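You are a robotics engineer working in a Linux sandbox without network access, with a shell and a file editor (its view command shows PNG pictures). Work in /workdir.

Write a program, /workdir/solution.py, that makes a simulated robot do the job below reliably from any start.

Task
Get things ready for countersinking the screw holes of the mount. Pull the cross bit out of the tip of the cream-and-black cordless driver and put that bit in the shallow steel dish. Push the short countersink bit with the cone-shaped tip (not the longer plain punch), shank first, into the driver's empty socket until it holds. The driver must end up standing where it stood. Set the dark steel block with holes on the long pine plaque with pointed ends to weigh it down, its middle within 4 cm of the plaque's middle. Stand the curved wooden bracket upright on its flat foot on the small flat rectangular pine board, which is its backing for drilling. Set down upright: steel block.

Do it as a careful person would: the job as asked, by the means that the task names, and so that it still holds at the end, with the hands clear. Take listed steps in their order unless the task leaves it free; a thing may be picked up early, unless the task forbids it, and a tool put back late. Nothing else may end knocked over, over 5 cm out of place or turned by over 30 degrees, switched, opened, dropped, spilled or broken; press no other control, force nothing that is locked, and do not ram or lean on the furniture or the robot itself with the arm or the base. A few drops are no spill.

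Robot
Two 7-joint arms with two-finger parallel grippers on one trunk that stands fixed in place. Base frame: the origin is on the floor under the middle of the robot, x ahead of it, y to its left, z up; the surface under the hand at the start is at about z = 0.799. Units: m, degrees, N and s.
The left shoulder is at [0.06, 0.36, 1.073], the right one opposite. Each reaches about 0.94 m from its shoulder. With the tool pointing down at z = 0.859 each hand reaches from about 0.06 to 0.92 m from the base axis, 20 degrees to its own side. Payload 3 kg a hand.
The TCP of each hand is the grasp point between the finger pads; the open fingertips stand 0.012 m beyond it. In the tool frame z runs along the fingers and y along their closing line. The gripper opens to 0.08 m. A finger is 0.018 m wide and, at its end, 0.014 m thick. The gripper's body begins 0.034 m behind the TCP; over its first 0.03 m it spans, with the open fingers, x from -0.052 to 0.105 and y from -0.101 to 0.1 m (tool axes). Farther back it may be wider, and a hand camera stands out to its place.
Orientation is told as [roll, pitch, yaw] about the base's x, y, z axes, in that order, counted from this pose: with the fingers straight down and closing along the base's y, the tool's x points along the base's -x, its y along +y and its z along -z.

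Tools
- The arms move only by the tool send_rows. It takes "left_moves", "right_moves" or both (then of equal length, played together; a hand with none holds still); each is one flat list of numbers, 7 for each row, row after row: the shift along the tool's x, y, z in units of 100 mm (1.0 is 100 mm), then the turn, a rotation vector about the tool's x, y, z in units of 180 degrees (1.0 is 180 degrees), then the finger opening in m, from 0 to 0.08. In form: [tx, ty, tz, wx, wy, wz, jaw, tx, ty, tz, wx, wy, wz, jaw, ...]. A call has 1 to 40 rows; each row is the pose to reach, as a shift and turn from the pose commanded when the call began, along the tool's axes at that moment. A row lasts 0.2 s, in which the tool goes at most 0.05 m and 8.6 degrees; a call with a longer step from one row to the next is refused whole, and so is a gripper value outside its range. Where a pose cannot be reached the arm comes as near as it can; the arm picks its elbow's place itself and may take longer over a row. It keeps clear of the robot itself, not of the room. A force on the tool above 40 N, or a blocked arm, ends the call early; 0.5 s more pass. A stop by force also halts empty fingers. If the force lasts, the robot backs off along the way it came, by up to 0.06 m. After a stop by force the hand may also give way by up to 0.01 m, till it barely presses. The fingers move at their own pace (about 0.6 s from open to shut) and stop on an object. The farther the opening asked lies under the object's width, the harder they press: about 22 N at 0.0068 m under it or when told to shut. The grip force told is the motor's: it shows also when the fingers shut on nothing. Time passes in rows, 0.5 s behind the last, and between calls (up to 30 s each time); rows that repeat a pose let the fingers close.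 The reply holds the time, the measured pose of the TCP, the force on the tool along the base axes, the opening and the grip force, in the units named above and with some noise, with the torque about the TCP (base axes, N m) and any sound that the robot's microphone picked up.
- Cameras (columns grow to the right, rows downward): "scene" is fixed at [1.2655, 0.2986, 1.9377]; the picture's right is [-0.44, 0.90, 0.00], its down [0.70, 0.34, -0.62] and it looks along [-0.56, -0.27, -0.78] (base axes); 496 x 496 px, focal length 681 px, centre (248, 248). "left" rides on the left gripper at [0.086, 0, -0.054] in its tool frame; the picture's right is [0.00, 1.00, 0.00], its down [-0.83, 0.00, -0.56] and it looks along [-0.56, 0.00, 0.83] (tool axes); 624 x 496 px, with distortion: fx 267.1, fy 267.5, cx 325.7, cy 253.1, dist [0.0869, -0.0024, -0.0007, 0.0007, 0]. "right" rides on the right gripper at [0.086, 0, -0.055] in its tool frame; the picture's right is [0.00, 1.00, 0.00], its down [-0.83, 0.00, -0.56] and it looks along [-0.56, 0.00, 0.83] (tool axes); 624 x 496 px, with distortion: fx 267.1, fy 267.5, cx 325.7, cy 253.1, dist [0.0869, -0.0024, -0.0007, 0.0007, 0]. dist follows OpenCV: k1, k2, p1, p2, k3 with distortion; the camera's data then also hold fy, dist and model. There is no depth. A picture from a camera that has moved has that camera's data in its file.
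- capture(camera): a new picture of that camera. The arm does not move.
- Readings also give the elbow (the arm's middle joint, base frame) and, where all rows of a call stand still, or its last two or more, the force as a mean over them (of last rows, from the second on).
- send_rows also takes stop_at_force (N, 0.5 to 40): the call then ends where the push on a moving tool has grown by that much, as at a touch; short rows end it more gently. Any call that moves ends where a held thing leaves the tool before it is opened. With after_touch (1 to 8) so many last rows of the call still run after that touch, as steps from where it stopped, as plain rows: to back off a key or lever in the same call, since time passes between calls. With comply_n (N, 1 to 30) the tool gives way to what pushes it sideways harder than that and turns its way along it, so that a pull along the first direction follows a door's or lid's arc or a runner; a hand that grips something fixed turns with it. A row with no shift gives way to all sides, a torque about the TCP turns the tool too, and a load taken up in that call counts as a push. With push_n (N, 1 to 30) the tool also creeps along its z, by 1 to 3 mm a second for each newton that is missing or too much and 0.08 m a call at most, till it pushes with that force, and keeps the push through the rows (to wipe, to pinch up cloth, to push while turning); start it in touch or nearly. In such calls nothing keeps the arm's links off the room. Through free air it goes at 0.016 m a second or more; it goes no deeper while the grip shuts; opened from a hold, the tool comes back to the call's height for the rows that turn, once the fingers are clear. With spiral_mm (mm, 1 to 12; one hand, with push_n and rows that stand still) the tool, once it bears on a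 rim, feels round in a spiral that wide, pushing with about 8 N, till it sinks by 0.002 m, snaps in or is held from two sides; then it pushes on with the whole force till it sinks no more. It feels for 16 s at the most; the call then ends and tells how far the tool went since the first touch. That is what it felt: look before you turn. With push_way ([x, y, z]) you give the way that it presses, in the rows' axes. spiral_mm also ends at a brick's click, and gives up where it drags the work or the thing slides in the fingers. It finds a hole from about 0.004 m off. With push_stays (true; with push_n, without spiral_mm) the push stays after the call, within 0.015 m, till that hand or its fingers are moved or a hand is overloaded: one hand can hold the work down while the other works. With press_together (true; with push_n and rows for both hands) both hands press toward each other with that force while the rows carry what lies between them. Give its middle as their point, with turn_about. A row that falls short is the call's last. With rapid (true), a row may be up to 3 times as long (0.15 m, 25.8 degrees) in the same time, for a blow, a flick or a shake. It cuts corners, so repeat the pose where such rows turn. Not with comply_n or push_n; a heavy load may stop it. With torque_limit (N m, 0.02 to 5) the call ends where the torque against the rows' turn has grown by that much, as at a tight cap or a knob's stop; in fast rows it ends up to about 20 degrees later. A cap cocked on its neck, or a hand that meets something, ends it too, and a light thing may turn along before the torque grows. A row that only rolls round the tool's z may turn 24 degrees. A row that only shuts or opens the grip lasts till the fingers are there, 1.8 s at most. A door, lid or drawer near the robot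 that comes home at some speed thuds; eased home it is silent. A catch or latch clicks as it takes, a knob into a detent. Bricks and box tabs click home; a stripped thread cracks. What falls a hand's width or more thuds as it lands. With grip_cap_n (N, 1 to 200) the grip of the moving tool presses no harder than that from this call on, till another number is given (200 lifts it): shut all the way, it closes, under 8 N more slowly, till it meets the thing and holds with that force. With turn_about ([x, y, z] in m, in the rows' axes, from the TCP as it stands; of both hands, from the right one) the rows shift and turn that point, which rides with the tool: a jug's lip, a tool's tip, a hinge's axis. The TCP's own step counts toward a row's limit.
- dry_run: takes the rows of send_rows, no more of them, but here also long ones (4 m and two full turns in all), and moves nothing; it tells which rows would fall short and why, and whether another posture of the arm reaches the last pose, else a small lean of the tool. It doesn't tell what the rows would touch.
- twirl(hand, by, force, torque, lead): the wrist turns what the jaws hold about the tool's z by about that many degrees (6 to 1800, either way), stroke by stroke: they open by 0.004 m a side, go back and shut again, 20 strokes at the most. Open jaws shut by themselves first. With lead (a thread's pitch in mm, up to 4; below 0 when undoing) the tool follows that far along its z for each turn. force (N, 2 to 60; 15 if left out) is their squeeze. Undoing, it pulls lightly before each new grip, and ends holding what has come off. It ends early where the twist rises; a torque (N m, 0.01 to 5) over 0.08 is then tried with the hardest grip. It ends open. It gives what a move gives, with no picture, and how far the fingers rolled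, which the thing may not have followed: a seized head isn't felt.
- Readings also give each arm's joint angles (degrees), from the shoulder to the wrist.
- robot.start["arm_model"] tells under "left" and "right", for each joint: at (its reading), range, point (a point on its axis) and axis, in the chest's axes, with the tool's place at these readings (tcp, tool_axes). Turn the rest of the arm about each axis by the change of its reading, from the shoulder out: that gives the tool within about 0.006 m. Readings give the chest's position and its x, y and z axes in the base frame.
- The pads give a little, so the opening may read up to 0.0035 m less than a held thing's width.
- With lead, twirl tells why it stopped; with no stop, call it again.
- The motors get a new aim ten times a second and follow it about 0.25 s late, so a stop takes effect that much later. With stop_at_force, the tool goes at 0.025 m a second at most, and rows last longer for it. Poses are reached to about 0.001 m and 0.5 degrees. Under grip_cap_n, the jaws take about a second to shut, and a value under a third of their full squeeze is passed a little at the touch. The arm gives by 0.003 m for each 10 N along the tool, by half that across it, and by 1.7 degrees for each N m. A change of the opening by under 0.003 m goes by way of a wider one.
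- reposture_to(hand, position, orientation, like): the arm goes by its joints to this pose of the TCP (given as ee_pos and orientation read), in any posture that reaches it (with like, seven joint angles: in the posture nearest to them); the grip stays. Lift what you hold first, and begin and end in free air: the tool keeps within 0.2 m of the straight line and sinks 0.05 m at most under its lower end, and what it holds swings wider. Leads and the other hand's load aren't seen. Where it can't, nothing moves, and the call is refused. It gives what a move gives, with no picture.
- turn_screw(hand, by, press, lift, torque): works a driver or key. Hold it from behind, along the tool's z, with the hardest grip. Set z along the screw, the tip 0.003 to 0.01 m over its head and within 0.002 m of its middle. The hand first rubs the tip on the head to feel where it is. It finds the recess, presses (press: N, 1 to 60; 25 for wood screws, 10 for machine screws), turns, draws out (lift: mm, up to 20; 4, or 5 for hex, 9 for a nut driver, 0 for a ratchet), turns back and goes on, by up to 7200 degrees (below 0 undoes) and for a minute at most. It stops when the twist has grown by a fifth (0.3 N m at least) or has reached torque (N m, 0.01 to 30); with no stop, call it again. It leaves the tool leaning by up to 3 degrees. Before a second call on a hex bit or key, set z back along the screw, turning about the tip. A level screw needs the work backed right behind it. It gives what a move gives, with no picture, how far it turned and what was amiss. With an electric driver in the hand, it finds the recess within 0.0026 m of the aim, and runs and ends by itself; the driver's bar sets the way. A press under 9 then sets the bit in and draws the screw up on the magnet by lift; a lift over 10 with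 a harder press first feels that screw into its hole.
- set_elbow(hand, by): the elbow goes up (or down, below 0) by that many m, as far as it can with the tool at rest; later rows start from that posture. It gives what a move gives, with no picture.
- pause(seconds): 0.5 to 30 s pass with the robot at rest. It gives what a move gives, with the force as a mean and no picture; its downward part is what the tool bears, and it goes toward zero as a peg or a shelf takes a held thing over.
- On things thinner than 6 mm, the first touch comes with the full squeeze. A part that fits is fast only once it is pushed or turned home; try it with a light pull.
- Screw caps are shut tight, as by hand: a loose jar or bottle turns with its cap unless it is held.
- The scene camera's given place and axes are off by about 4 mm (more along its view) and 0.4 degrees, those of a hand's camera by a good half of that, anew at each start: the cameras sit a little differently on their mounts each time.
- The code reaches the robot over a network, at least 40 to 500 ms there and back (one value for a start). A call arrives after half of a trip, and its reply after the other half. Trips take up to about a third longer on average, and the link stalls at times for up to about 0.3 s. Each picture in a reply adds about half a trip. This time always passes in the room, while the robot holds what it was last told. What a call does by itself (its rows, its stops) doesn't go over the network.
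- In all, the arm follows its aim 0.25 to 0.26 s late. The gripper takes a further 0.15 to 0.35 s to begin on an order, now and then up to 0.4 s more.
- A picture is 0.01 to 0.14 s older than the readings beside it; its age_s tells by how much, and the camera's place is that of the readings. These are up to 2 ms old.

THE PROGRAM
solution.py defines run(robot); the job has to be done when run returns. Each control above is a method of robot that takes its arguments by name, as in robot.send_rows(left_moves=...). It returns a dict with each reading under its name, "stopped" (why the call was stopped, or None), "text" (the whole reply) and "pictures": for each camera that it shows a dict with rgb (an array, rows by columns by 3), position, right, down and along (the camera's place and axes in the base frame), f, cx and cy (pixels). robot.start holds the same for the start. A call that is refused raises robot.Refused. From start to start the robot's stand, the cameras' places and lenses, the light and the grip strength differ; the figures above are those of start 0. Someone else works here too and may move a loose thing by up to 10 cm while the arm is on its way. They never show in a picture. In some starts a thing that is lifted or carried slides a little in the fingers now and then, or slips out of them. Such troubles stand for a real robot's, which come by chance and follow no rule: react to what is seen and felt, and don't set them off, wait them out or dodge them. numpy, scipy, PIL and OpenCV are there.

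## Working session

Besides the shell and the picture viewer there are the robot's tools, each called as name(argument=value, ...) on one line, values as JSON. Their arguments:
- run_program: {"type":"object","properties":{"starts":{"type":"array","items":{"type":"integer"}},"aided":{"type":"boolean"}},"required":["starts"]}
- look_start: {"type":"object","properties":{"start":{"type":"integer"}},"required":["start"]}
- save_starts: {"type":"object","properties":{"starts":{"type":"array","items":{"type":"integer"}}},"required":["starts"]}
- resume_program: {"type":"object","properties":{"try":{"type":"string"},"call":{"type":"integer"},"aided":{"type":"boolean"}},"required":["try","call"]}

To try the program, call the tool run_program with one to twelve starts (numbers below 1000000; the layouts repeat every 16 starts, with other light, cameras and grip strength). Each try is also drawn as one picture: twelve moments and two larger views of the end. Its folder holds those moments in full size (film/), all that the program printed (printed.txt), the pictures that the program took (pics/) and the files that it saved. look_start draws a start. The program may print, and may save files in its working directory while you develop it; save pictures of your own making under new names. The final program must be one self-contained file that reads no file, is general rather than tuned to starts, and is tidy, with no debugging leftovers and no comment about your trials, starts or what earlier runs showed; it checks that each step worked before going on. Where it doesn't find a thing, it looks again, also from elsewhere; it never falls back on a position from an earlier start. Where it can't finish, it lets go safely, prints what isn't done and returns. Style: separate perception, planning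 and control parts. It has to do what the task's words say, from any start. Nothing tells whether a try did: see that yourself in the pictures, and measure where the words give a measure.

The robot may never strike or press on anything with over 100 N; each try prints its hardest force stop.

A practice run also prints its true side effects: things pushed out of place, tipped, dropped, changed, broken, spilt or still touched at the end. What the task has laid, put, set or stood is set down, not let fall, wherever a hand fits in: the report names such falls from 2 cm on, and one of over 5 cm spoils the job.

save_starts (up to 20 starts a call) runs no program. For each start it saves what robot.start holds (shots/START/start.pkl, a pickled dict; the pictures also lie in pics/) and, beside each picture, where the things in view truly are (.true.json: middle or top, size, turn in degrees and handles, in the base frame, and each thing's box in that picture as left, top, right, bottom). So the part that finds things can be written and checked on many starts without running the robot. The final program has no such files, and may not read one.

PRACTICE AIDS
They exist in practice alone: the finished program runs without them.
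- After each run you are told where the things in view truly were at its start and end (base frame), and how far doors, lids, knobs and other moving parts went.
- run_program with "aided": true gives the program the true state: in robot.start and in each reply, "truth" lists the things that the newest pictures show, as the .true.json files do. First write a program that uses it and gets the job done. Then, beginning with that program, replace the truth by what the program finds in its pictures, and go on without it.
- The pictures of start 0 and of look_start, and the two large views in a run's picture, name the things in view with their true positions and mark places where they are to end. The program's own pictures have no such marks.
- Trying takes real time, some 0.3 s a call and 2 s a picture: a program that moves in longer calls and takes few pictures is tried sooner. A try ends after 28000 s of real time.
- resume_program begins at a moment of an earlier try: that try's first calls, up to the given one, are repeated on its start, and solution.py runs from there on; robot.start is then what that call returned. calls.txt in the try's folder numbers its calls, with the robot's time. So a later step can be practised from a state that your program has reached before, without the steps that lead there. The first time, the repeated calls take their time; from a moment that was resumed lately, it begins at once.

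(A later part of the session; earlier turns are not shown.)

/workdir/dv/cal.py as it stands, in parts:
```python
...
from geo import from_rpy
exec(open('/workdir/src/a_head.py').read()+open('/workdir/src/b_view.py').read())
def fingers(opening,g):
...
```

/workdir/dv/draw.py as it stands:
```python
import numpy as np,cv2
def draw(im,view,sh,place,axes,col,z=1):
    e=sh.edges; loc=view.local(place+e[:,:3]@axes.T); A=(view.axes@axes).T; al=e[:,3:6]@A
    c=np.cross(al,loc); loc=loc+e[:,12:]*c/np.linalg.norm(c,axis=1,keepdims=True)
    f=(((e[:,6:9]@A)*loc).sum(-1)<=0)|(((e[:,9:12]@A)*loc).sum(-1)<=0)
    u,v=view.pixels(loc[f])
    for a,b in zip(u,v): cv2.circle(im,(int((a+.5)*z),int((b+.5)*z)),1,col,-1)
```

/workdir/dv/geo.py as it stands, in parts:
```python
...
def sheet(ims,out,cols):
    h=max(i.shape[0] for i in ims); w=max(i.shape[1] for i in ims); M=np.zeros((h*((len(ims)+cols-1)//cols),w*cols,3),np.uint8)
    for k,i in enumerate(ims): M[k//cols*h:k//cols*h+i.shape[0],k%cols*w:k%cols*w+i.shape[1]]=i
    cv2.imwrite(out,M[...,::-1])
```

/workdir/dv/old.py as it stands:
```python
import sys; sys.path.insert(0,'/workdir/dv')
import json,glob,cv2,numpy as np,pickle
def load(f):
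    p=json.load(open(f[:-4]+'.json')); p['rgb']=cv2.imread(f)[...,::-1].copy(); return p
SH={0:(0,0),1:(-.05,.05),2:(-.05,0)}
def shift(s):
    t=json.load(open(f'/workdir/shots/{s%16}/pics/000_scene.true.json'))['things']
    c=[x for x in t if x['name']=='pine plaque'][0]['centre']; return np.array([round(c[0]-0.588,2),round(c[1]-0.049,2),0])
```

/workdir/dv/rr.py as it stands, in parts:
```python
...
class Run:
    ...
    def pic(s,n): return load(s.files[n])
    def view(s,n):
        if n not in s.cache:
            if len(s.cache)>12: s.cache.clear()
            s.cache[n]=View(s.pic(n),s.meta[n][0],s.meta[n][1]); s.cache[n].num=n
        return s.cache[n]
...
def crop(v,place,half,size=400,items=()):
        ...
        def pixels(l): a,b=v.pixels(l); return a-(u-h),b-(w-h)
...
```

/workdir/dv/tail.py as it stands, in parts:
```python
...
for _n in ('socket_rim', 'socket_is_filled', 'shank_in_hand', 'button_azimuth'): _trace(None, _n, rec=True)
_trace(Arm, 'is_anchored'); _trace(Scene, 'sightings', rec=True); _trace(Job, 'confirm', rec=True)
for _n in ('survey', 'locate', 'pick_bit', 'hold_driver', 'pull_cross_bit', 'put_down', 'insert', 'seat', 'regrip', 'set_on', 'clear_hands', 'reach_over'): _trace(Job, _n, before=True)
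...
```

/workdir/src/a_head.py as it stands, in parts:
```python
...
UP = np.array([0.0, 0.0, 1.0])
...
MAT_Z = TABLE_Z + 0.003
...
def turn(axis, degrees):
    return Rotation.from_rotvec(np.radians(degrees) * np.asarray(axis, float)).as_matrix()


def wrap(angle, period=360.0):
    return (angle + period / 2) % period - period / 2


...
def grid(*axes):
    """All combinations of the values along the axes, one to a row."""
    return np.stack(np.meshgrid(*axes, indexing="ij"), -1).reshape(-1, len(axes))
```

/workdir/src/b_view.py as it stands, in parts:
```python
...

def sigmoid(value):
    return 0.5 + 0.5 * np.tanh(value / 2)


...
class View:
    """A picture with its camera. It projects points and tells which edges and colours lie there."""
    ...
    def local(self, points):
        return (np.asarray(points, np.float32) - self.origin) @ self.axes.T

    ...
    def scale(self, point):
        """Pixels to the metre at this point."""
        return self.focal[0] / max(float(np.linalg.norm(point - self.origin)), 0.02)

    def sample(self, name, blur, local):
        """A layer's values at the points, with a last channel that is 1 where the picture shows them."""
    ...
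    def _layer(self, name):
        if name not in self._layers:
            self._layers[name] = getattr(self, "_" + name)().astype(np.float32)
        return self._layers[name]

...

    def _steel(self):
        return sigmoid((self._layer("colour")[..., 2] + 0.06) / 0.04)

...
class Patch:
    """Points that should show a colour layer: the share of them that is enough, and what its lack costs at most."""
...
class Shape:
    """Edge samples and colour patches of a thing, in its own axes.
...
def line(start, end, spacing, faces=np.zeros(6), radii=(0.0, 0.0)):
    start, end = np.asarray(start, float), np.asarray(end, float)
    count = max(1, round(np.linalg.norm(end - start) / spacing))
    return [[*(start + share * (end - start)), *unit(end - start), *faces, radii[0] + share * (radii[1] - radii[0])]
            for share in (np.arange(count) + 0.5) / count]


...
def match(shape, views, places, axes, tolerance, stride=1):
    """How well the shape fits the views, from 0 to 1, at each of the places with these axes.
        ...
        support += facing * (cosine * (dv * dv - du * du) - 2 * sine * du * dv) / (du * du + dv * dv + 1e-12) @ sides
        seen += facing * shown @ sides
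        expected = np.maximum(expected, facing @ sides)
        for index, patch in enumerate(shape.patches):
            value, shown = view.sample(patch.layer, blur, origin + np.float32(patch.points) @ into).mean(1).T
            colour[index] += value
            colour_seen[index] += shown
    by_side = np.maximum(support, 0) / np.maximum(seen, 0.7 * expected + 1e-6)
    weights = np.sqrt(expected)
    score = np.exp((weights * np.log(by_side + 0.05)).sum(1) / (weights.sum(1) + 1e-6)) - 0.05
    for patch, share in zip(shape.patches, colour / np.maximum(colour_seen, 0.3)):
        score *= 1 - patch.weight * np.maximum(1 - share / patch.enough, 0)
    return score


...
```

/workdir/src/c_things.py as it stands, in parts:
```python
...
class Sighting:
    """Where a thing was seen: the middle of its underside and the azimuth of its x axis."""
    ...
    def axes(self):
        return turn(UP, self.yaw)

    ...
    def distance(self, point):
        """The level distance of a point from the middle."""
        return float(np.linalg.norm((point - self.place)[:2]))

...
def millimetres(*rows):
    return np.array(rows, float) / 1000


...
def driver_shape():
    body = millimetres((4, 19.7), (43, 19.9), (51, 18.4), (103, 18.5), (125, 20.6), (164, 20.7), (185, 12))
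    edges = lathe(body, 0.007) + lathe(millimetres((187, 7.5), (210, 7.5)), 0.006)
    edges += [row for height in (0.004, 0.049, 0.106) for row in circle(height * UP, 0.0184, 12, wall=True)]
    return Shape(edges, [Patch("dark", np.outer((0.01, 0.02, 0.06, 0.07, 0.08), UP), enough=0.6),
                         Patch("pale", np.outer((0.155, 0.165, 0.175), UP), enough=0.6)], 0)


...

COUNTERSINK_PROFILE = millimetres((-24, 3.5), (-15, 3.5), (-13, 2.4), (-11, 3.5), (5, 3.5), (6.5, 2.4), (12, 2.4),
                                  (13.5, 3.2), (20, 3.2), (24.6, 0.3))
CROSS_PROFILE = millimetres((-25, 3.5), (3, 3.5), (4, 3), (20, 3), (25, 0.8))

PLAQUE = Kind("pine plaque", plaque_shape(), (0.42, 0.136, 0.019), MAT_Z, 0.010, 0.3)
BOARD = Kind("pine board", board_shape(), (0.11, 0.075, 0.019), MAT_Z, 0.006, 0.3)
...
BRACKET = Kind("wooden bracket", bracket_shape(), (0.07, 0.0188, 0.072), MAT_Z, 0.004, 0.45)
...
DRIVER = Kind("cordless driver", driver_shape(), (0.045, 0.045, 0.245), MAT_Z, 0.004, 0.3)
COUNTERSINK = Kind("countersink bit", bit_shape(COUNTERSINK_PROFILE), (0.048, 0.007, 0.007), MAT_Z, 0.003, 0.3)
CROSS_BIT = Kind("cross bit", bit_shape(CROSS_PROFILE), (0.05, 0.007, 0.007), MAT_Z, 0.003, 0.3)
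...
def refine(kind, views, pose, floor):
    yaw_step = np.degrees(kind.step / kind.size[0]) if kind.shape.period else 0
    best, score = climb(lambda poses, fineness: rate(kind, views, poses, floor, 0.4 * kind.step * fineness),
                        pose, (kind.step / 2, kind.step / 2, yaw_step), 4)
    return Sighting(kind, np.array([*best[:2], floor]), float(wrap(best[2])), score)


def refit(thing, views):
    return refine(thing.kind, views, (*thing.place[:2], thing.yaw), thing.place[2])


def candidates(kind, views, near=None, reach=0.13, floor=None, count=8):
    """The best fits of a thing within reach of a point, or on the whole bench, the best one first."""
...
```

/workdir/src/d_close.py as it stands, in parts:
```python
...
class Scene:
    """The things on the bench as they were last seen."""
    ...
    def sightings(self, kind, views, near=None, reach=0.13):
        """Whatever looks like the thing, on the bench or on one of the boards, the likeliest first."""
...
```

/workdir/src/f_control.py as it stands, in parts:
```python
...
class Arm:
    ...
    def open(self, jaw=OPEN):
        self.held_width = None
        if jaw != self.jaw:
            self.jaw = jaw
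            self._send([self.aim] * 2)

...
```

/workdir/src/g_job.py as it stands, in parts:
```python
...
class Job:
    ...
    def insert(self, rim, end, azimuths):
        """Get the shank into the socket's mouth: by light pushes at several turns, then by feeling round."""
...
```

View /workdir/view/a.png

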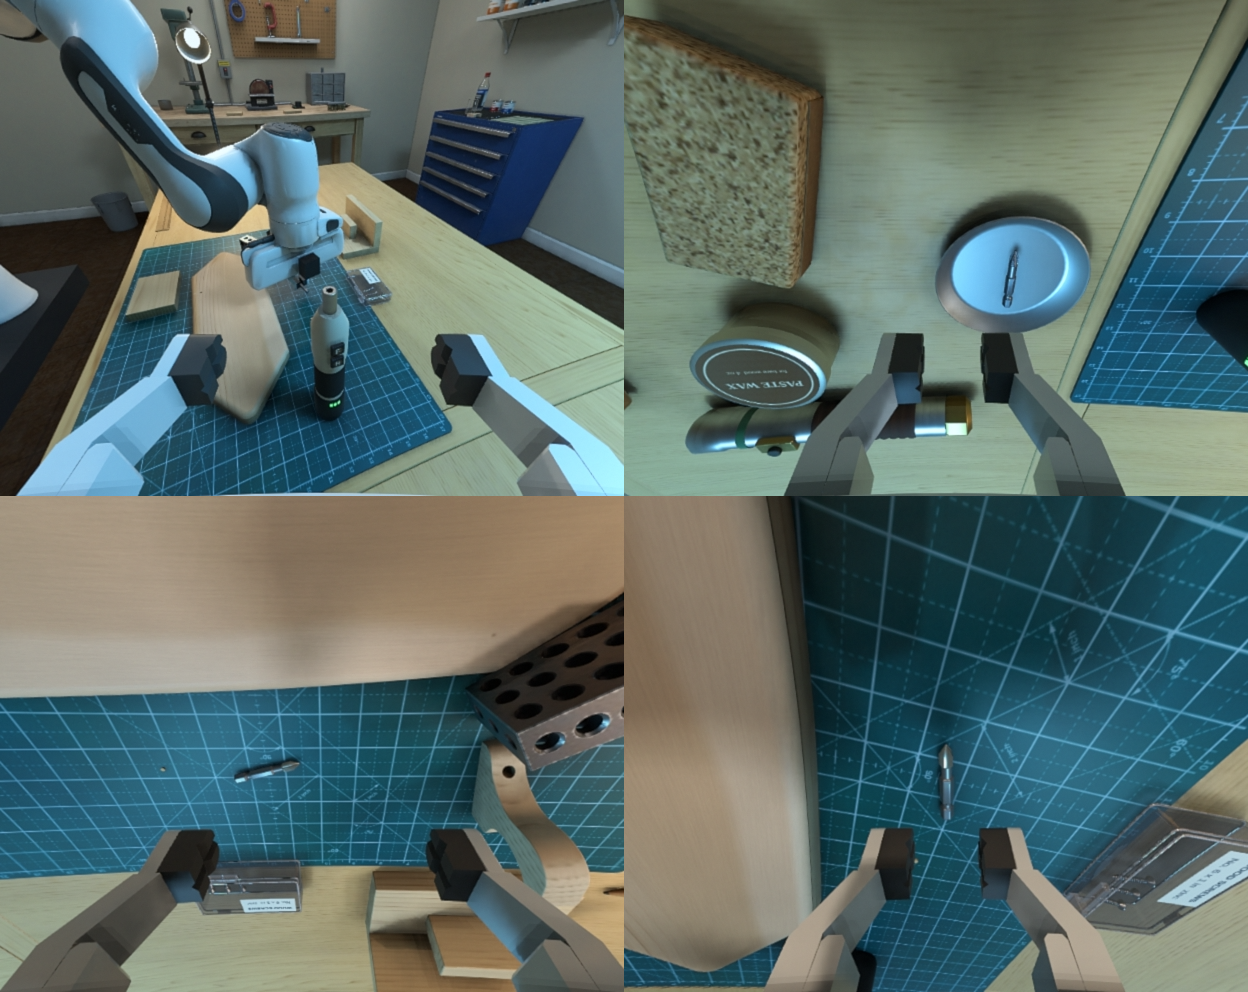

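```bash
cd /workdir && cat > /tmp/a.py <<'E'
exec(open('/workdir/dv/rr.py').read())
r=Run('019_start12')
def parts(kind,views,place,yaw,tol):
    sh=kind.shape; A=turn(UP,yaw); out=[float(match(replace(sh,patches=[]),views,place[None],A,tol)[0])]
    for p in sh.patches:
        s=[v.sample(p.layer,tol*v.scale(place),v.local(place+p.points@A.T)[None])[0] for v in views]
        out.append((p.layer,np.round(np.concatenate(s)[:,0],2).tolist() if len(p.points)<7 else round(float(np.concatenate(s)[:,0].mean()),2)))
    return out
P=np.array([0.65,-0.12,0.802]); ims=[]
for n in ('026_left','240_right','255_right','301_right'):
    v=r.view(n); print(n,parts(DRIVER,[v],P,0,0.0004), refit(Sighting(DRIVER,P,0,0),[v]).place, refit(Sighting(DRIVER,P,0,0),[v]).score)
    ims.append(crop(v,P+0.11*UP,0.14,400,[(DRIVER.shape,P,np.eye(3),(255,0,0))]))
    s=v._layer('solid'); v2=View(r.pic(n),r.meta[n][0]); v2.rgb=np.uint8(np.dstack([v._layer('solid'),v._layer('pale'),v._layer('dark')])*255)
    ims.append(crop(v2,P+0.11*UP,0.14,400))
sheet(ims,'/workdir/view/a.png',4)
E
python3 /tmp/a.py
```

```text
026_left [0.7163147182326034, ('dark', [1.0, 0.11999999731779099, 1.0, 1.0, 0.10000000149011612]), ('pale', [1.0, 1.0, 0.9300000071525574])] [ 0.65   -0.1205  0.802 ] 0.7181851983214755
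240_right [0.4789902653165909, ('dark', [0.05999999865889549, 0.8100000023841858, 0.8600000143051147, 0.8700000047683716, 0.75]), ('pale', [0.18000000715255737, 0.15000000596046448, 0.3199999928474426])] [ 0.65   -0.1167  0.802 ] 0.24252978283426926
255_right [0.4970354756797655, ('dark', [0.0, 0.1899999976158142, 0.8799999952316284, 0.8899999856948853, 0.8999999761581421]), ('pale', [0.23999999463558197, 0.15000000596046448, 0.10999999940395355])] [ 0.6502 -0.1195  0.802 ] 0.20462398710358756
301_right [0.49891415947343426, ('dark', [0.029999999329447746, 0.7400000095367432, 0.8999999761581421, 0.9300000071525574, 0.7099999785423279]), ('pale', [0.1899999976158142, 0.12999999523162842, 0.3199999928474426])] [ 0.6502 -0.1192  0.802 ] 0.24583376215119235
```

View /workdir/view/a.png

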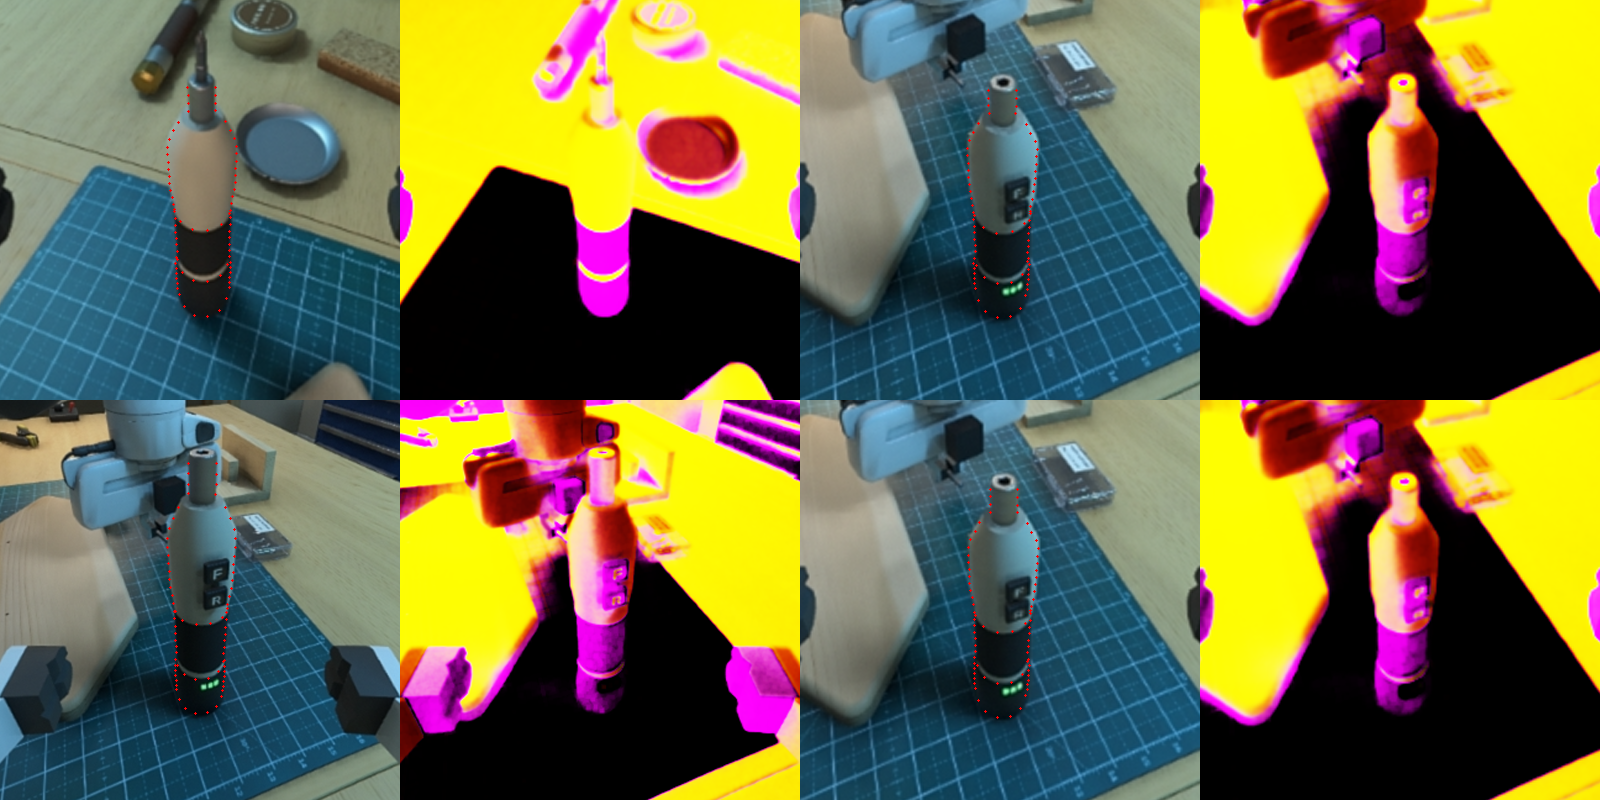

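```bash
cd /workdir && cat > /tmp/a.py <<'E'
exec(open('/workdir/dv/rr.py').read())
r=Run('019_start12')
t=r.rec[10][3]
for k,v in t.items(): print(k,{a:b for a,b in v.items() if a in('centre','size','yaw','tilt')})
P=np.array([0.4445,-0.009,0.805]); ims=[]
for n in ('138_right','141_right','146_right','110_right'):
    v=r.view(n); ims.append(crop(v,P,0.06,400))
P=np.array([0.672,0.108,0.805])
for n in ('195_left','198_left','203_left','229_left'):
    v=r.view(n); ims.append(crop(v,P,0.04,400,[(COUNTERSINK.shape,P-0.003*UP,turn(UP,106),(255,0,0))] if n in('229_left',) else []))
P=np.array([0.62,-0.28,0.805])
for n in ('076_right','079_right','172_right','175_right'):
    v=r.view(n); ims.append(crop(v,P,0.06,400))
sheet(ims,'/workdir/view/a.png',4)
E
python3 /tmp/a.py
```

```text
driver socket {'centre': [0.65, -0.12, 1.0]}
countersink bit {'centre': [0.672, 0.108, 0.805], 'size': [0.006, 0.007, 0.048], 'yaw': 101.0, 'tilt': 90}
steel setup block {'centre': [0.602, 0.268, 0.827], 'size': [0.076, 0.025, 0.051], 'yaw': -55.0, 'tilt': 0}
pine plaque {'centre': [0.538, 0.099, 0.811], 'size': [0.422, 0.155, 0.019], 'yaw': -90.0, 'tilt': 0}
wooden bracket {'centre': [0.683, 0.267, 0.838], 'size': [0.07, 0.019, 0.072], 'yaw': 11.0, 'tilt': 0}
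pine blank {'centre': [0.4, 0.2, 0.812], 'size': [0.11, 0.075, 0.019], 'yaw': -90.0, 'tilt': 1}
cross bit {'centre': [0.65, -0.12, 1.021], 'size': [0.006, 0.007, 0.05], 'yaw': -90.0, 'tilt': 0}
driver forward button {'centre': [0.65, -0.143, 0.954]}
driver reverse button {'centre': [0.65, -0.143, 0.934]}
cordless driver {'centre': [0.65, -0.12, 0.894], 'size': [0.041, 0.041, 0.185], 'yaw': -90.0, 'tilt': 0}
blue screwdriver {'centre': [0.414, -0.232, 0.815], 'size': [0.026, 0.026, 0.197], 'yaw': 26.0, 'tilt': 90}
centre punch {'centre': [0.458, -0.022, 0.806], 'size': [0.008, 0.008, 0.082], 'yaw': 42.0, 'tilt': 90}
steel dish {'centre': [0.62, -0.28, 0.807], 'size': [0.104, 0.101, 0.016], 'yaw': -90.0, 'tilt': 0}
cutting mat {'centre': [0.566, 0.107, 0.8], 'size': [0.609, 0.452, 0.003], 'yaw': -90.0, 'tilt': 0}
ruler {'centre': [0.365, 0.66, 0.8], 'size': [0.312, 0.034, 0.003], 'yaw': -88.0, 'tilt': 0}
wax sponge {'centre': [0.42, -0.54, 0.813]}
sanding block {'centre': [0.55, -0.43, 0.814], 'size': [0.11, 0.062, 0.03], 'yaw': -20.0, 'tilt': 0}
paste wax tin lid {'centre': [0.69, -0.46, 0.83], 'size': [0.091, 0.089, 0.011], 'yaw': -90.0, 'tilt': 0}
paste wax tin {'centre': [0.69, -0.46, 0.816], 'size': [0.084, 0.084, 0.034], 'yaw': -90.0, 'tilt': 0}
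prop hilt {'centre': [0.797, -0.434, 0.818], 'size': [0.038, 0.035, 0.268], 'yaw': -87.0, 'tilt': 90}
hilt button {'centre': [0.799, -0.485, 0.839]}
screw case catch {'centre': [0.776, 0.04, 0.817]}
screw case lid {'centre': [0.809, 0.076, 0.82]}
wood screw {'centre': [0.806, 0.066, 0.807], 'size': [0.007, 0.006, 0.025], 'yaw': -83.0, 'tilt': 90}
clear screw case {'centre': [0.808, 0.077, 0.809], 'size': [0.096, 0.062, 0.017], 'yaw': -90.0, 'tilt': 4}
```

View /workdir/view/a.png

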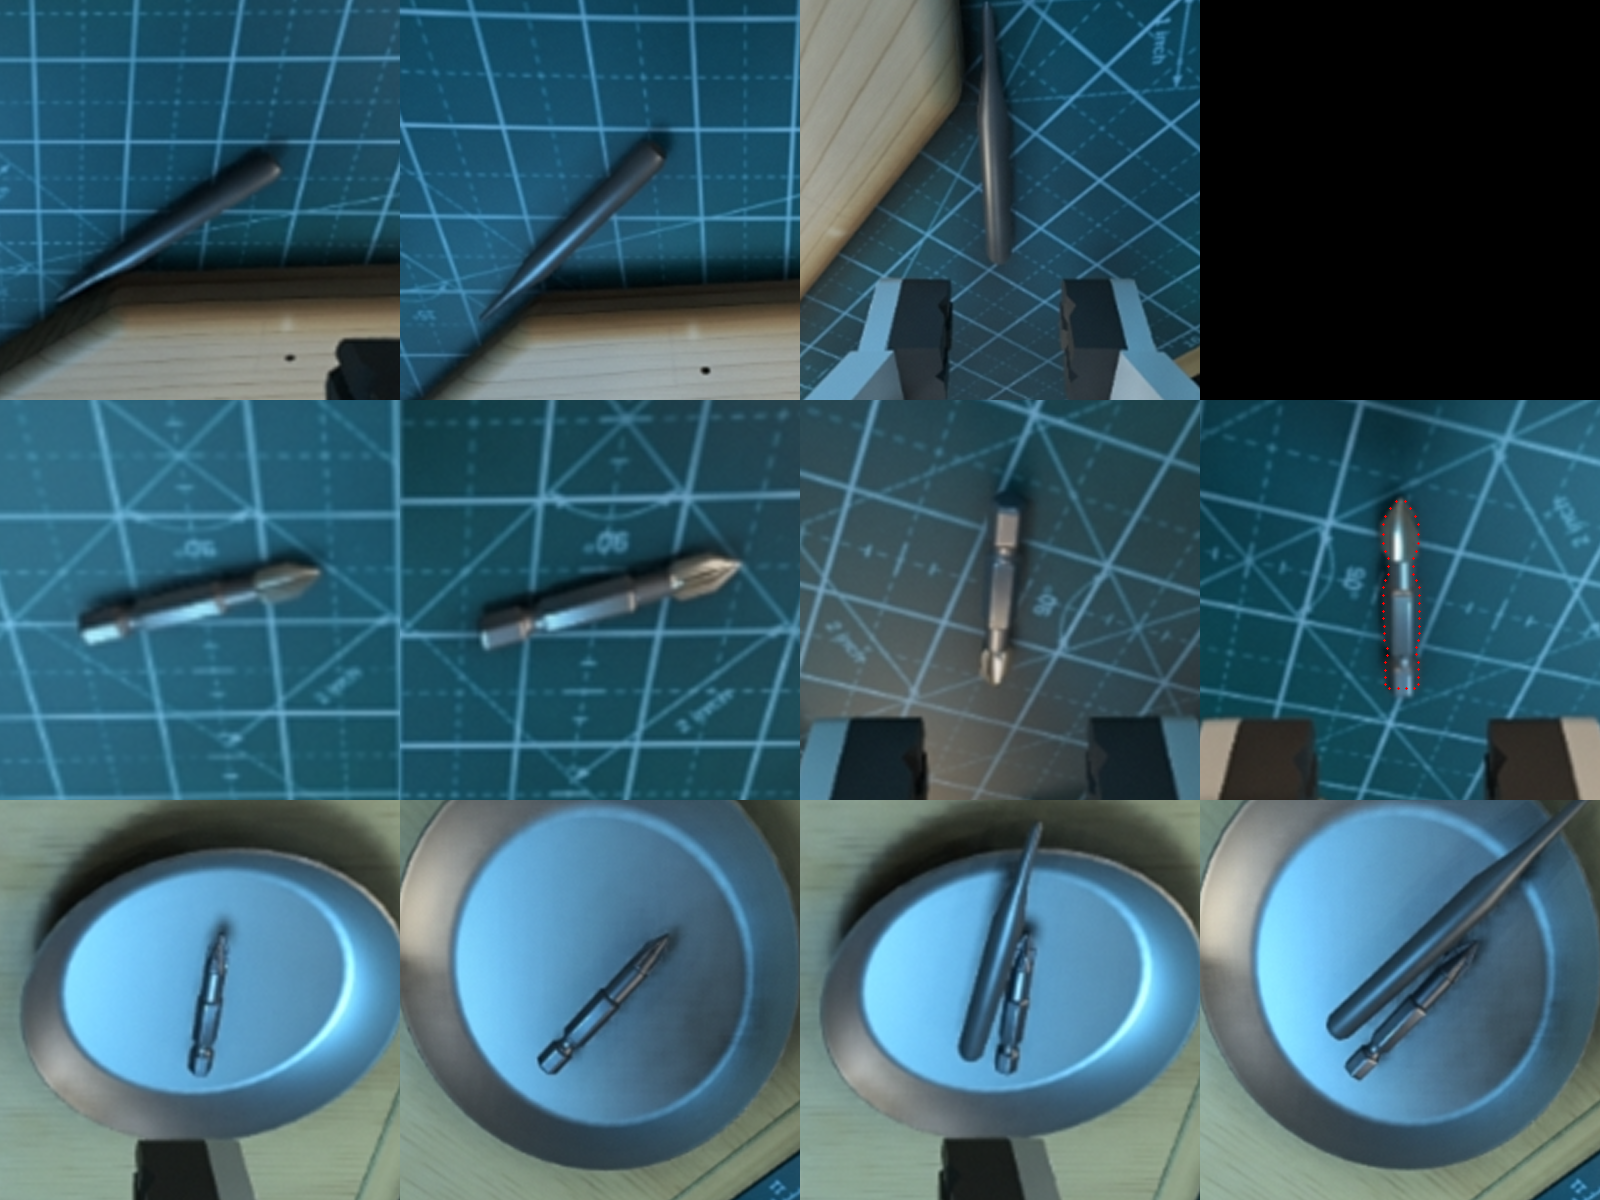

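```bash
cd /workdir && cat > dv/ds.py <<'E'
# dataset of views with truth
exec(open('/workdir/dv/rr.py').read())
import os
def all_runs(pat='019_*'): return [Run(d) for d in sorted(glob.glob('/workdir/runs/'+pat)) if os.path.exists(d+'/rec.pkl')]
def view_truth(r):
    out={}
    for name,a,res,t in r.rec:
        def walk(x):
            if isinstance(x,tuple) and x and isinstance(x[0],str) and x[0]=='V': out.setdefault(x[1],t)
            elif isinstance(x,list):
                for i in x: walk(i)
        walk(a)
    return out
def sees(v,p,margin=25):
    l=v.local(p); u,w=v.pixels(l)
    return l[2]>0.03 and margin<u<624-margin and margin<w<496-margin and v.clear[int(w),int(u)]>0
E
cat > /tmp/a.py <<'E'
exec(open('/workdir/dv/ds.py').read())
def field(v,place,yaw):
    g=grid(np.arange(-0.010,0.0101,0.0001),np.arange(-0.032,0.0321,0.0001))[:,::-1]; A=turn(UP,yaw)
    pts=place+np.insert(g,2,0.0032,1)@A.T; loc=v.local(pts).reshape(201,641,3)
    c,s,_=v.sample('edges',0.5,loc).transpose(2,0,1); out=[]
    for k in(0,1):
        al=np.float32(v.axes@A[:,k]); du=al[0]*loc[...,2]-al[2]*loc[...,0]; dv=al[1]*loc[...,2]-al[2]*loc[...,1]
        out.append((c*(dv*dv-du*du)-2*s*du*dv)/(du*du+dv*dv))
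    u,w=v.pixels(loc); rgb=cv2.remap(v.rgb,np.float32(u),np.float32(w),cv2.INTER_CUBIC)
    return out[0],out[1],rgb
ims=[]
for kind,name,lim in((COUNTERSINK,'countersink bit',0.25),(CROSS_BIT,'cross bit',0.25)):
    F=[]
    for r in all_runs():
        for n,t in view_truth(r).items():
            if name not in t or t[name].get('tilt',0)<70 or t[name]['centre'][2]>0.81: continue
            p=np.array(t[name]['centre']); 
            if np.linalg.norm(r.meta[n][0]-p)>lim: continue
            v=r.view(n)
            if not sees(v,p,50): continue
            k=replace(kind,shape=replace(kind.shape,patches=[]))
            fl=0.802 if kind is COUNTERSINK else 0.8005
            s=refine(k,[v],(*p[:2],106 if kind is COUNTERSINK else 180),fl)
            if s.score>0.3: F.append(field(v,s.place,s.yaw))
    print(name,len(F))
    a=np.mean([f[0] for f in F],0); b=np.mean([f[1] for f in F],0); rgb=np.mean([f[2] for f in F],0)
    e=np.dstack([np.clip(a,0,1)*255,np.clip(b*1.6,0,1)*255,0*a]).astype(np.uint8); pos=np.mean([np.maximum(f[1],0) for f in F],0)
    for im in(e,np.uint8(rgb),np.uint8(np.dstack([pos]*3)*400).clip(0,255)):
        im=cv2.resize(np.ascontiguousarray(im),None,fx=1.25,fy=1.25)
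        for x in range(-30,31,5): cv2.putText(im,str(x),(int((320+10*x)*1.25)-6,12),0,0.35,(255,255,255)); cv2.line(im,(int((320+10*x)*1.25),14),(int((320+10*x)*1.25),24),(255,255,255))
        for y in range(-8,9,2): cv2.line(im,(0,int((100+10*y)*1.25)),(12,int((100+10*y)*1.25)),(255,255,255))
        ims.append(im)
sheet([ims[i] for i in(0,3,1,4,2,5)],'/workdir/view/a.png',2)
E
time python3 /tmp/a.py; grep -h "o=0.00[4-8]" runs/019_start12/log.txt | sed 's/.* \([lr]\) \[.*o=\([0-9.]*\).*/\1 \2/' | uniq -c | awk '$1>2' | head -20 | tr '\n' ';'
```

```text
countersink bit 25
cross bit 39
     11 r 0.0063;      8 r 0.0069;      6 l 0.0066;      6 l 0.0064;      6 l 0.0061;      4 l 0.0057;
real	0m6.527s
user	0m10.972s
sys	0m0.930s
```

View /workdir/view/a.png

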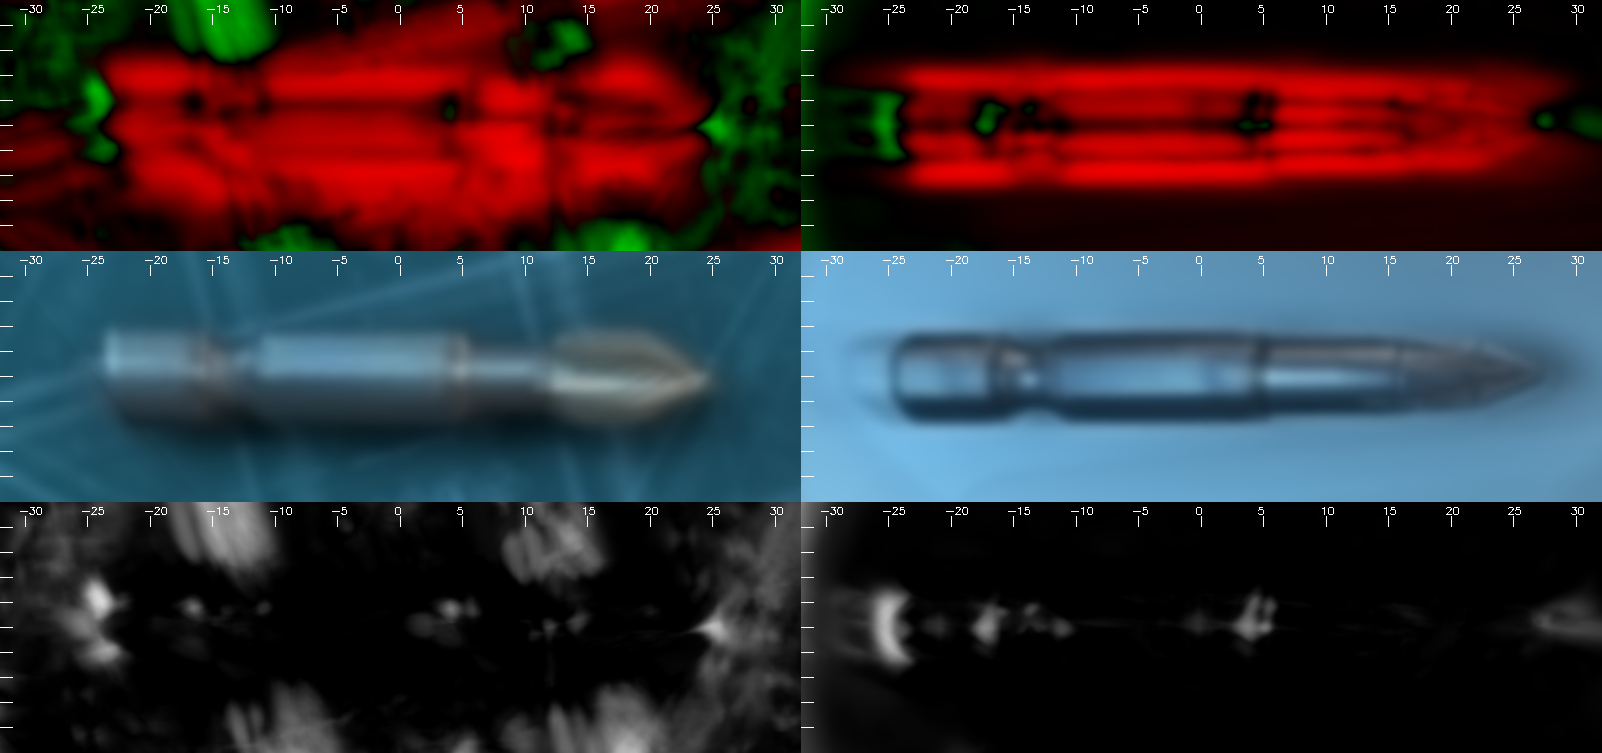

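```bash
cd /workdir && python3 - <<'E'
import re
p='/workdir/src/c_things.py'; s=open(p).read()
s=s.replace('''COUNTERSINK_PROFILE = millimetres((-24, 3.5), (-15, 3.5), (-13, 2.4), (-11, 3.5), (5, 3.5), (6.5, 2.4), (12, 2.4),
                                  (13.5, 3.2), (20, 3.2), (24.6, 0.3))
CROSS_PROFILE = millimetres((-25, 3.5), (3, 3.5), (4, 3), (20, 3), (25, 0.8))''','''SHANK_PROFILE = millimetres((-24, 3.5), (-16, 3.5), (-13.5, 2.5), (-11, 3.5), (4, 3.5))
COUNTERSINK_PROFILE = np.r_[SHANK_PROFILE, millimetres((6, 2.4), (12, 2.4), (13.5, 3.4), (19.5, 3.4), (24.6, 0.3))]
CROSS_PROFILE = np.r_[SHANK_PROFILE, millimetres((6, 3), (21, 2.8), (26, 0.8))]''')
open(p,'w').write(s)
E
cat > /tmp/b.py <<'E'
exec(open('/workdir/dv/ds.py').read())
import multiprocessing as mp
cv2.setNumThreads(1)
def label(s,t):
    def d(n): return s.distance(np.array(t[n]['centre'])) if n in t and t[n].get('tilt',0)>60 and t[n]['centre'][2]<0.83 else 9
    if d('countersink bit')<0.005 and s.place[2]<0.81: return 'cs' if abs(wrap(s.yaw-106))<25 else 'csflip'
    if d('cross bit')<0.005 and s.place[2]<0.81: return 'cross' if abs(wrap(s.yaw-180))<25 else 'crossflip'
    if d('countersink bit')<0.02 or d('cross bit')<0.02: return 'nearbit'
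    if d('centre punch')<0.04: return 'punch'
    return 'other'
def job(d):
    r=Run(d); out=[]; seen=set()
    for name,a,res,t in r.rec:
        if name=='sightings' and a[1][1] in('countersink bit','cross bit') and len(a)>3 and a[3] is not None: vs,near=a[2],a[3]
        elif name=='confirm' and a[1][1] in('countersink bit','cross bit'): vs,near=a[2],a[1][2]
        else: continue
        key=(tuple(np.round(near[:2]/0.03)),name)
        if key in seen: continue
        seen.add(key); views=r.un(vs)
        k=replace(COUNTERSINK,shape=replace(COUNTERSINK.shape,patches=COUNTERSINK.shape.patches[:-1]))
        for s in candidates(k,views,near,0.1,count=6):
            if s.score>0.2: out.append((d,[v[1] for v in vs],s.place,s.yaw,s.score,label(s,t)))
    return out
with mp.Pool(2) as p: R=sum(p.map(job,sorted(glob.glob('/workdir/runs/019_*'))),[])
pickle.dump(R,open('/tmp/bits.pkl','wb'))
import collections; print(collections.Counter(x[-1] for x in R))
E
time python3 /tmp/b.py
cat > /tmp/c.py <<'E'
exec(open('/workdir/dv/ds.py').read())
R=pickle.load(open('/tmp/bits.pkl','rb')); runs={}
xs=np.arange(-26,26.1,0.5)
def feat(v,place,yaw):
    pts=place+grid(xs/1000,(-0.002,-0.001,0,0.001,0.002),(0.0045,))@turn(UP,yaw).T
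    c=v.sample('colour',0.5,v.local(pts).reshape(len(xs),5,3))
    if c[...,3].min()<0.9: return None
    c=c[...,:3]; ch=np.linalg.norm(c[4:]-c[:-4],axis=-1).mean(1); x=xs[2:-2]
    def m(a,b): return ch[(x>=a)&(x<=b)]
    groove=m(-17.5,-10).mean(); sh=m(3,6.5).mean(); smooth=m(-8,1).mean()
    def h(a,b,k): return c[(xs>=a)&(xs<=b),:,k].mean()
    return groove,sh,smooth,h(-22,2,2)-h(14,20,2),h(-21,-15,2)-h(15,21,2)
import collections; G=collections.defaultdict(list)
for d,vs,place,yaw,score,lab in R:
    r=runs.setdefault(d,Run(d)) if d not in runs else runs[d]
    f=[feat(r.view(n),place,yaw) for n in vs]; f=[x for x in f if x]
    if f: G[lab].append([score,*np.mean(f,0)])
for lab,a in G.items():
    a=np.array(a); a=np.c_[a,np.minimum(a[:,1],a[:,2])-a[:,3]]; print(lab,len(a))
    for q in(0,10,50,90,100): print('   ',q,np.round(np.percentile(a,q,axis=0),2))
E
python3 /tmp/c.py
```

```text
Counter({'other': 44, 'nearbit': 18, 'punch': 17, 'cs': 12, 'csflip': 12, 'crossflip': 9, 'cross': 7})
cross 7
    0 [ 0.23  0.08  0.03  0.05  0.02  0.01 -0.1 ]
    10 [ 0.25  0.08  0.03  0.05  0.02  0.02 -0.1 ]
    50 [0.36 0.15 0.14 0.06 0.04 0.03 0.09]
    90 [0.4  0.19 0.21 0.13 0.06 0.05 0.13]
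    100 [0.43 0.21 0.22 0.13 0.06 0.06 0.13]
crossflip 9
    0 [ 0.22  0.06  0.05  0.07 -0.05 -0.06 -0.07]
    10 [ 0.24  0.06  0.05  0.08 -0.05 -0.06 -0.07]
    50 [ 0.26  0.07  0.06  0.1  -0.03 -0.04 -0.04]
    90 [ 0.28  0.11  0.13  0.13 -0.02 -0.02  0.03]
    100 [ 0.32  0.15  0.14  0.13 -0.02 -0.02  0.05]
nearbit 17
    0 [ 0.22  0.07  0.05  0.1  -0.08 -0.09 -0.27]
    10 [ 0.23  0.08  0.05  0.12 -0.04  0.02 -0.17]
    50 [ 0.33  0.16  0.09  0.15  0.02  0.05 -0.07]
    90 [ 0.45  0.22  0.18  0.26  0.04  0.07 -0.03]
    100 [0.45 0.24 0.25 0.36 0.04 0.08 0.02]
other 43
    0 [ 0.2   0.02  0.02  0.02 -0.33 -0.39 -0.12]
    10 [ 0.21  0.04  0.02  0.04 -0.12 -0.16 -0.08]
    50 [ 0.22  0.08  0.08  0.08  0.02  0.03 -0.02]
    90 [0.28 0.12 0.14 0.13 0.13 0.17 0.06]
    100 [0.35 0.14 0.15 0.14 0.29 0.37 0.11]
cs 11
    0 [0.46 0.11 0.13 0.03 0.09 0.1  0.05]
    10 [0.46 0.11 0.13 0.03 0.09 0.1  0.05]
    50 [0.52 0.16 0.15 0.06 0.13 0.1  0.06]
    90 [0.62 0.18 0.17 0.1  0.16 0.16 0.1 ]
    100 [0.62 0.18 0.17 0.1  0.16 0.16 0.1 ]
csflip 12
    0 [ 0.41  0.13  0.03  0.07 -0.09 -0.17 -0.09]
    10 [ 0.42  0.14  0.03  0.09 -0.08 -0.16 -0.07]
    50 [ 0.49  0.15  0.06  0.11 -0.05 -0.11 -0.05]
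    90 [ 0.52  0.21  0.09  0.12 -0.02 -0.08 -0.02]
    100 [ 0.54  0.21  0.09  0.13 -0.01 -0.02 -0.02]
punch 17
    0 [ 0.29  0.02  0.02  0.03 -0.13 -0.12 -0.07]
    10 [ 0.3   0.03  0.02  0.03 -0.09 -0.09 -0.03]
    50 [ 0.36  0.06  0.06  0.06 -0.04 -0.03 -0.01]
    90 [0.6  0.14 0.11 0.13 0.1  0.13 0.01]
    100 [0.6  0.17 0.16 0.13 0.17 0.2  0.03]
real	0m5.965s
user	0m9.708s
sys	0m1.394s
```

```bash
cd /workdir && python3 - <<'E'
p='/workdir/src/b_view.py'; s=open(p).read()
s=s.replace('''    def _steel(self):''','''    def _light(self):
        return sigmoid((self._layer("colour")[..., 0] - np.log(72)) / 0.12)

    def _dim(self):
        return 1 - self._layer("light")

    def _steel(self):''')
s=s.replace("    weights = np.sqrt(expected)\n","    weights = np.minimum(expected, WCAP) ** WPOW\n")
s=s.replace("def sigmoid(","WCAP, WPOW = 1000, 0.5\n\n\ndef sigmoid(")
open(p,'w').write(s)
p='/workdir/src/c_things.py'; s=open(p).read()
s=s.replace('''    return Shape(edges, [Patch("dark", np.outer((0.01, 0.02, 0.06, 0.07, 0.08), UP), enough=0.6),
                         Patch("pale", np.outer((0.155, 0.165, 0.175), UP), enough=0.6)], 0)''','''    return Shape(edges, [Patch("dim", np.outer((0.01, 0.02, 0.06, 0.07, 0.08), UP), enough=0.6),
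                         Patch("light", np.outer((0.155, 0.165, 0.175), UP), enough=0.6),
                         Patch("solid", np.outer((0.06, 0.08, 0.14, 0.16), UP), enough=0.5)], 0, "edges")''')
open(p,'w').write(s)
E
cat > dv/ev.py <<'E'
# re-run recorded searches with the present code: true score against the best false one.  usage: ev.py PATTERN KINDS [code]
exec(open('/workdir/dv/ds.py').read())
import multiprocessing as mp, collections
cv2.setNumThreads(1)
pat,names=sys.argv[1],sys.argv[2].split(',')
if len(sys.argv)>3: exec(sys.argv[3])
def is_true(s,t):
    e=t.get(NAMES[s.kind])
    if not e or s.distance(np.array(e['centre']))>0.009: return False
    if s.kind is BRACKET: return abs(wrap(s.yaw-e['yaw']))<20
    return True
def job(d):
    r=Run(d); out=[]; seen=collections.Counter()
    for name,a,res,t in r.rec:
        if name not in('sightings','confirm'): continue
        kind=KINDS[a[1][1]]
        if not any(n in kind.name for n in names): continue
        near=a[1][2] if name=='confirm' else a[3] if len(a)>3 else None
        mode='confirm' if name=='confirm' else 'survey' if len(a[2])>2 or (len(a[2])==2 and a[2][0][1][4:]!=a[2][1][1][4:]) else 'station' if near is None else 'close'
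        key=(kind.name,mode,a[2][0][1][4:],None if near is None else tuple(np.round(near[:2]/0.03)))
        seen[key]+=1
        if seen[key]>(3 if mode=='station' else 1): continue
        views=r.un(a[2]); sc=Scene()
        for k in(PLAQUE,BOARD):
            e=t.get(NAMES[k])
            if e: sc.things[k]=Sighting(k,np.r_[e['centre'][:2],MAT_Z],e['yaw'],1)
        F=sc.sightings(replace(kind,least=0.1) if 0 else kind,views,near if mode!='survey' else None)
        e=t.get(NAMES[kind]); vis=e and any(sees(v,np.array(e['centre'])) for v in views) and (near is None or mode=='survey' or np.abs(np.array(e['centre'][:2])-near[:2]).max()<0.12)
        T=[s for s in F if is_true(s,t)]; N=[s for s in F if not e or s.distance(np.array(e['centre']))>0.009 or not is_true(s,t)]
        out.append((kind.name,mode,T[0].score if T else 0 if vis else np.nan,N[0].score if N else 0,d[-11:],a[2][0][1],(np.round(N[0].place,3),round(N[0].yaw)) if N else None, T[0].distance(np.array(e['centre']))*1000 if T else np.nan))
    return out
with mp.Pool(2) as p: R=sum(p.map(job,[r.d for r in all_runs(pat)],1),[])
G=collections.defaultdict(list)
for x in R: G[x[:2]].append(x)
for k,g in sorted(G.items()):
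    T=np.array([x[2] for x in g]); T=T[~np.isnan(T)]; N=np.array([x[3] for x in g]); w=min(g,key=lambda x:9 if np.isnan(x[2]) else x[2]); f=max(g,key=lambda x:x[3]); E=np.array([x[7] for x in g]); E=E[~np.isnan(E)]
    print(f'{k[0][:14]:14} {k[1]:7} n={len(g):2} true',np.round(np.percentile(T,[0,20,50,100]),2) if len(T) else '-',w[4:6],'false',np.round(np.percentile(N,[50,100]),2),f[4:7],'err',np.round(E.max(),1) if len(E) else '')
E
time python3 dv/ev.py '019_*' driver,bracket,block,board,plaque,dish
```

```text
cordless drive close   n= 8 true [0.71 0.73 0.73 0.74] ('/019_start7', '026_left') false [0.36 0.44] ('/019_start1', '118_right', (array([ 0.645, -0.13 ,  0.802]), 0)) err 2.5
cordless drive confirm n= 8 true [0.71 0.72 0.72 0.76] ('/019_start2', '030_left') false [0.   0.42] ('019_start12', '403_right', (array([ 0.655, -0.108,  0.802]), 0)) err 1.3
cordless drive survey  n= 6 true [0.7  0.72 0.73 0.74] ('/019_start2', '000_left') false [0. 0.] ('/019_start1', '000_left', None) err 2.7
pine board     close   n= 6 true [0.84 0.88 0.88 0.9 ] ('/019_start7', '225_left') false [0.23 0.41] ('/019_start4', '231_left', (array([0.41 , 0.2  , 0.802]), 91)) err 0.9
pine board     survey  n= 6 true [0.77 0.78 0.84 0.89] ('/019_start4', '000_left') false [0.3  0.32] ('019_start12', '000_left', (array([0.833, 0.248, 0.802]), 91)) err 1.8
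pine plaque    close   n= 5 true [0.74 0.75 0.76 0.78] ('/019_start7', '170_left') false [0.44 0.47] ('019_start12', '494_left', (array([0.539, 0.083, 0.802]), 93)) err 3.5
pine plaque    survey  n= 6 true [0.79 0.81 0.83 0.84] ('/019_start4', '000_left') false [0.48 0.5 ] ('/019_start1', '000_left', (array([0.536, 0.133, 0.802]), 93)) err 3.5
steel block    close   n=10 true [0.   0.   0.34 0.73] ('/019_start1', '218_left') false [0.28 0.32] ('019_start12', '501_left', (array([0.588, 0.268, 0.821]), 122)) err 1.8
steel block    confirm n= 5 true [0. 0. 0. 0.] ('/019_start1', '226_left') false [0.   0.26] ('/019_start1', '226_left', (array([0.61 , 0.256, 0.802]), 125)) err 
steel block    survey  n= 6 true [0. 0. 0. 0.] ('/019_start1', '000_left') false [0.27 0.32] ('/019_start3', '000_left', (array([ 0.821, -0.385,  0.802]), 95)) err 
steel dish     close   n= 6 true [0.6  0.6  0.62 0.66] ('/019_start4', '014_right') false [0. 0.] ('/019_start1', '014_right', None) err 1.0
steel dish     survey  n= 6 true [0.69 0.69 0.72 0.75] ('/019_start7', '000_left') false [0.44 0.47] ('019_start12', '000_left', (array([ 0.605, -0.271,  0.799]), 0)) err 2.5
wooden bracket close   n=12 true [0.47 0.5  0.6  0.74] ('/019_start7', '262_left') false [0.   0.37] ('/019_start7', '232_left', (array([0.689, 0.269, 0.802]), -169)) err 1.7
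wooden bracket confirm n= 6 true [0.77 0.78 0.8  0.81] ('/019_start7', '240_left') false [0.5  0.51] ('019_start12', '564_left', (array([0.683, 0.268, 0.802]), -166)) err 1.6
wooden bracket survey  n= 6 true [0.53 0.55 0.59 0.62] ('/019_start7', '000_left') false [0.38 0.55] ('/019_start3', '000_left', (array([ 0.379, -0.182,  0.802]), -90)) err 2.6
real	1m41.982s
user	3m7.026s
sys	0m4.160s
```

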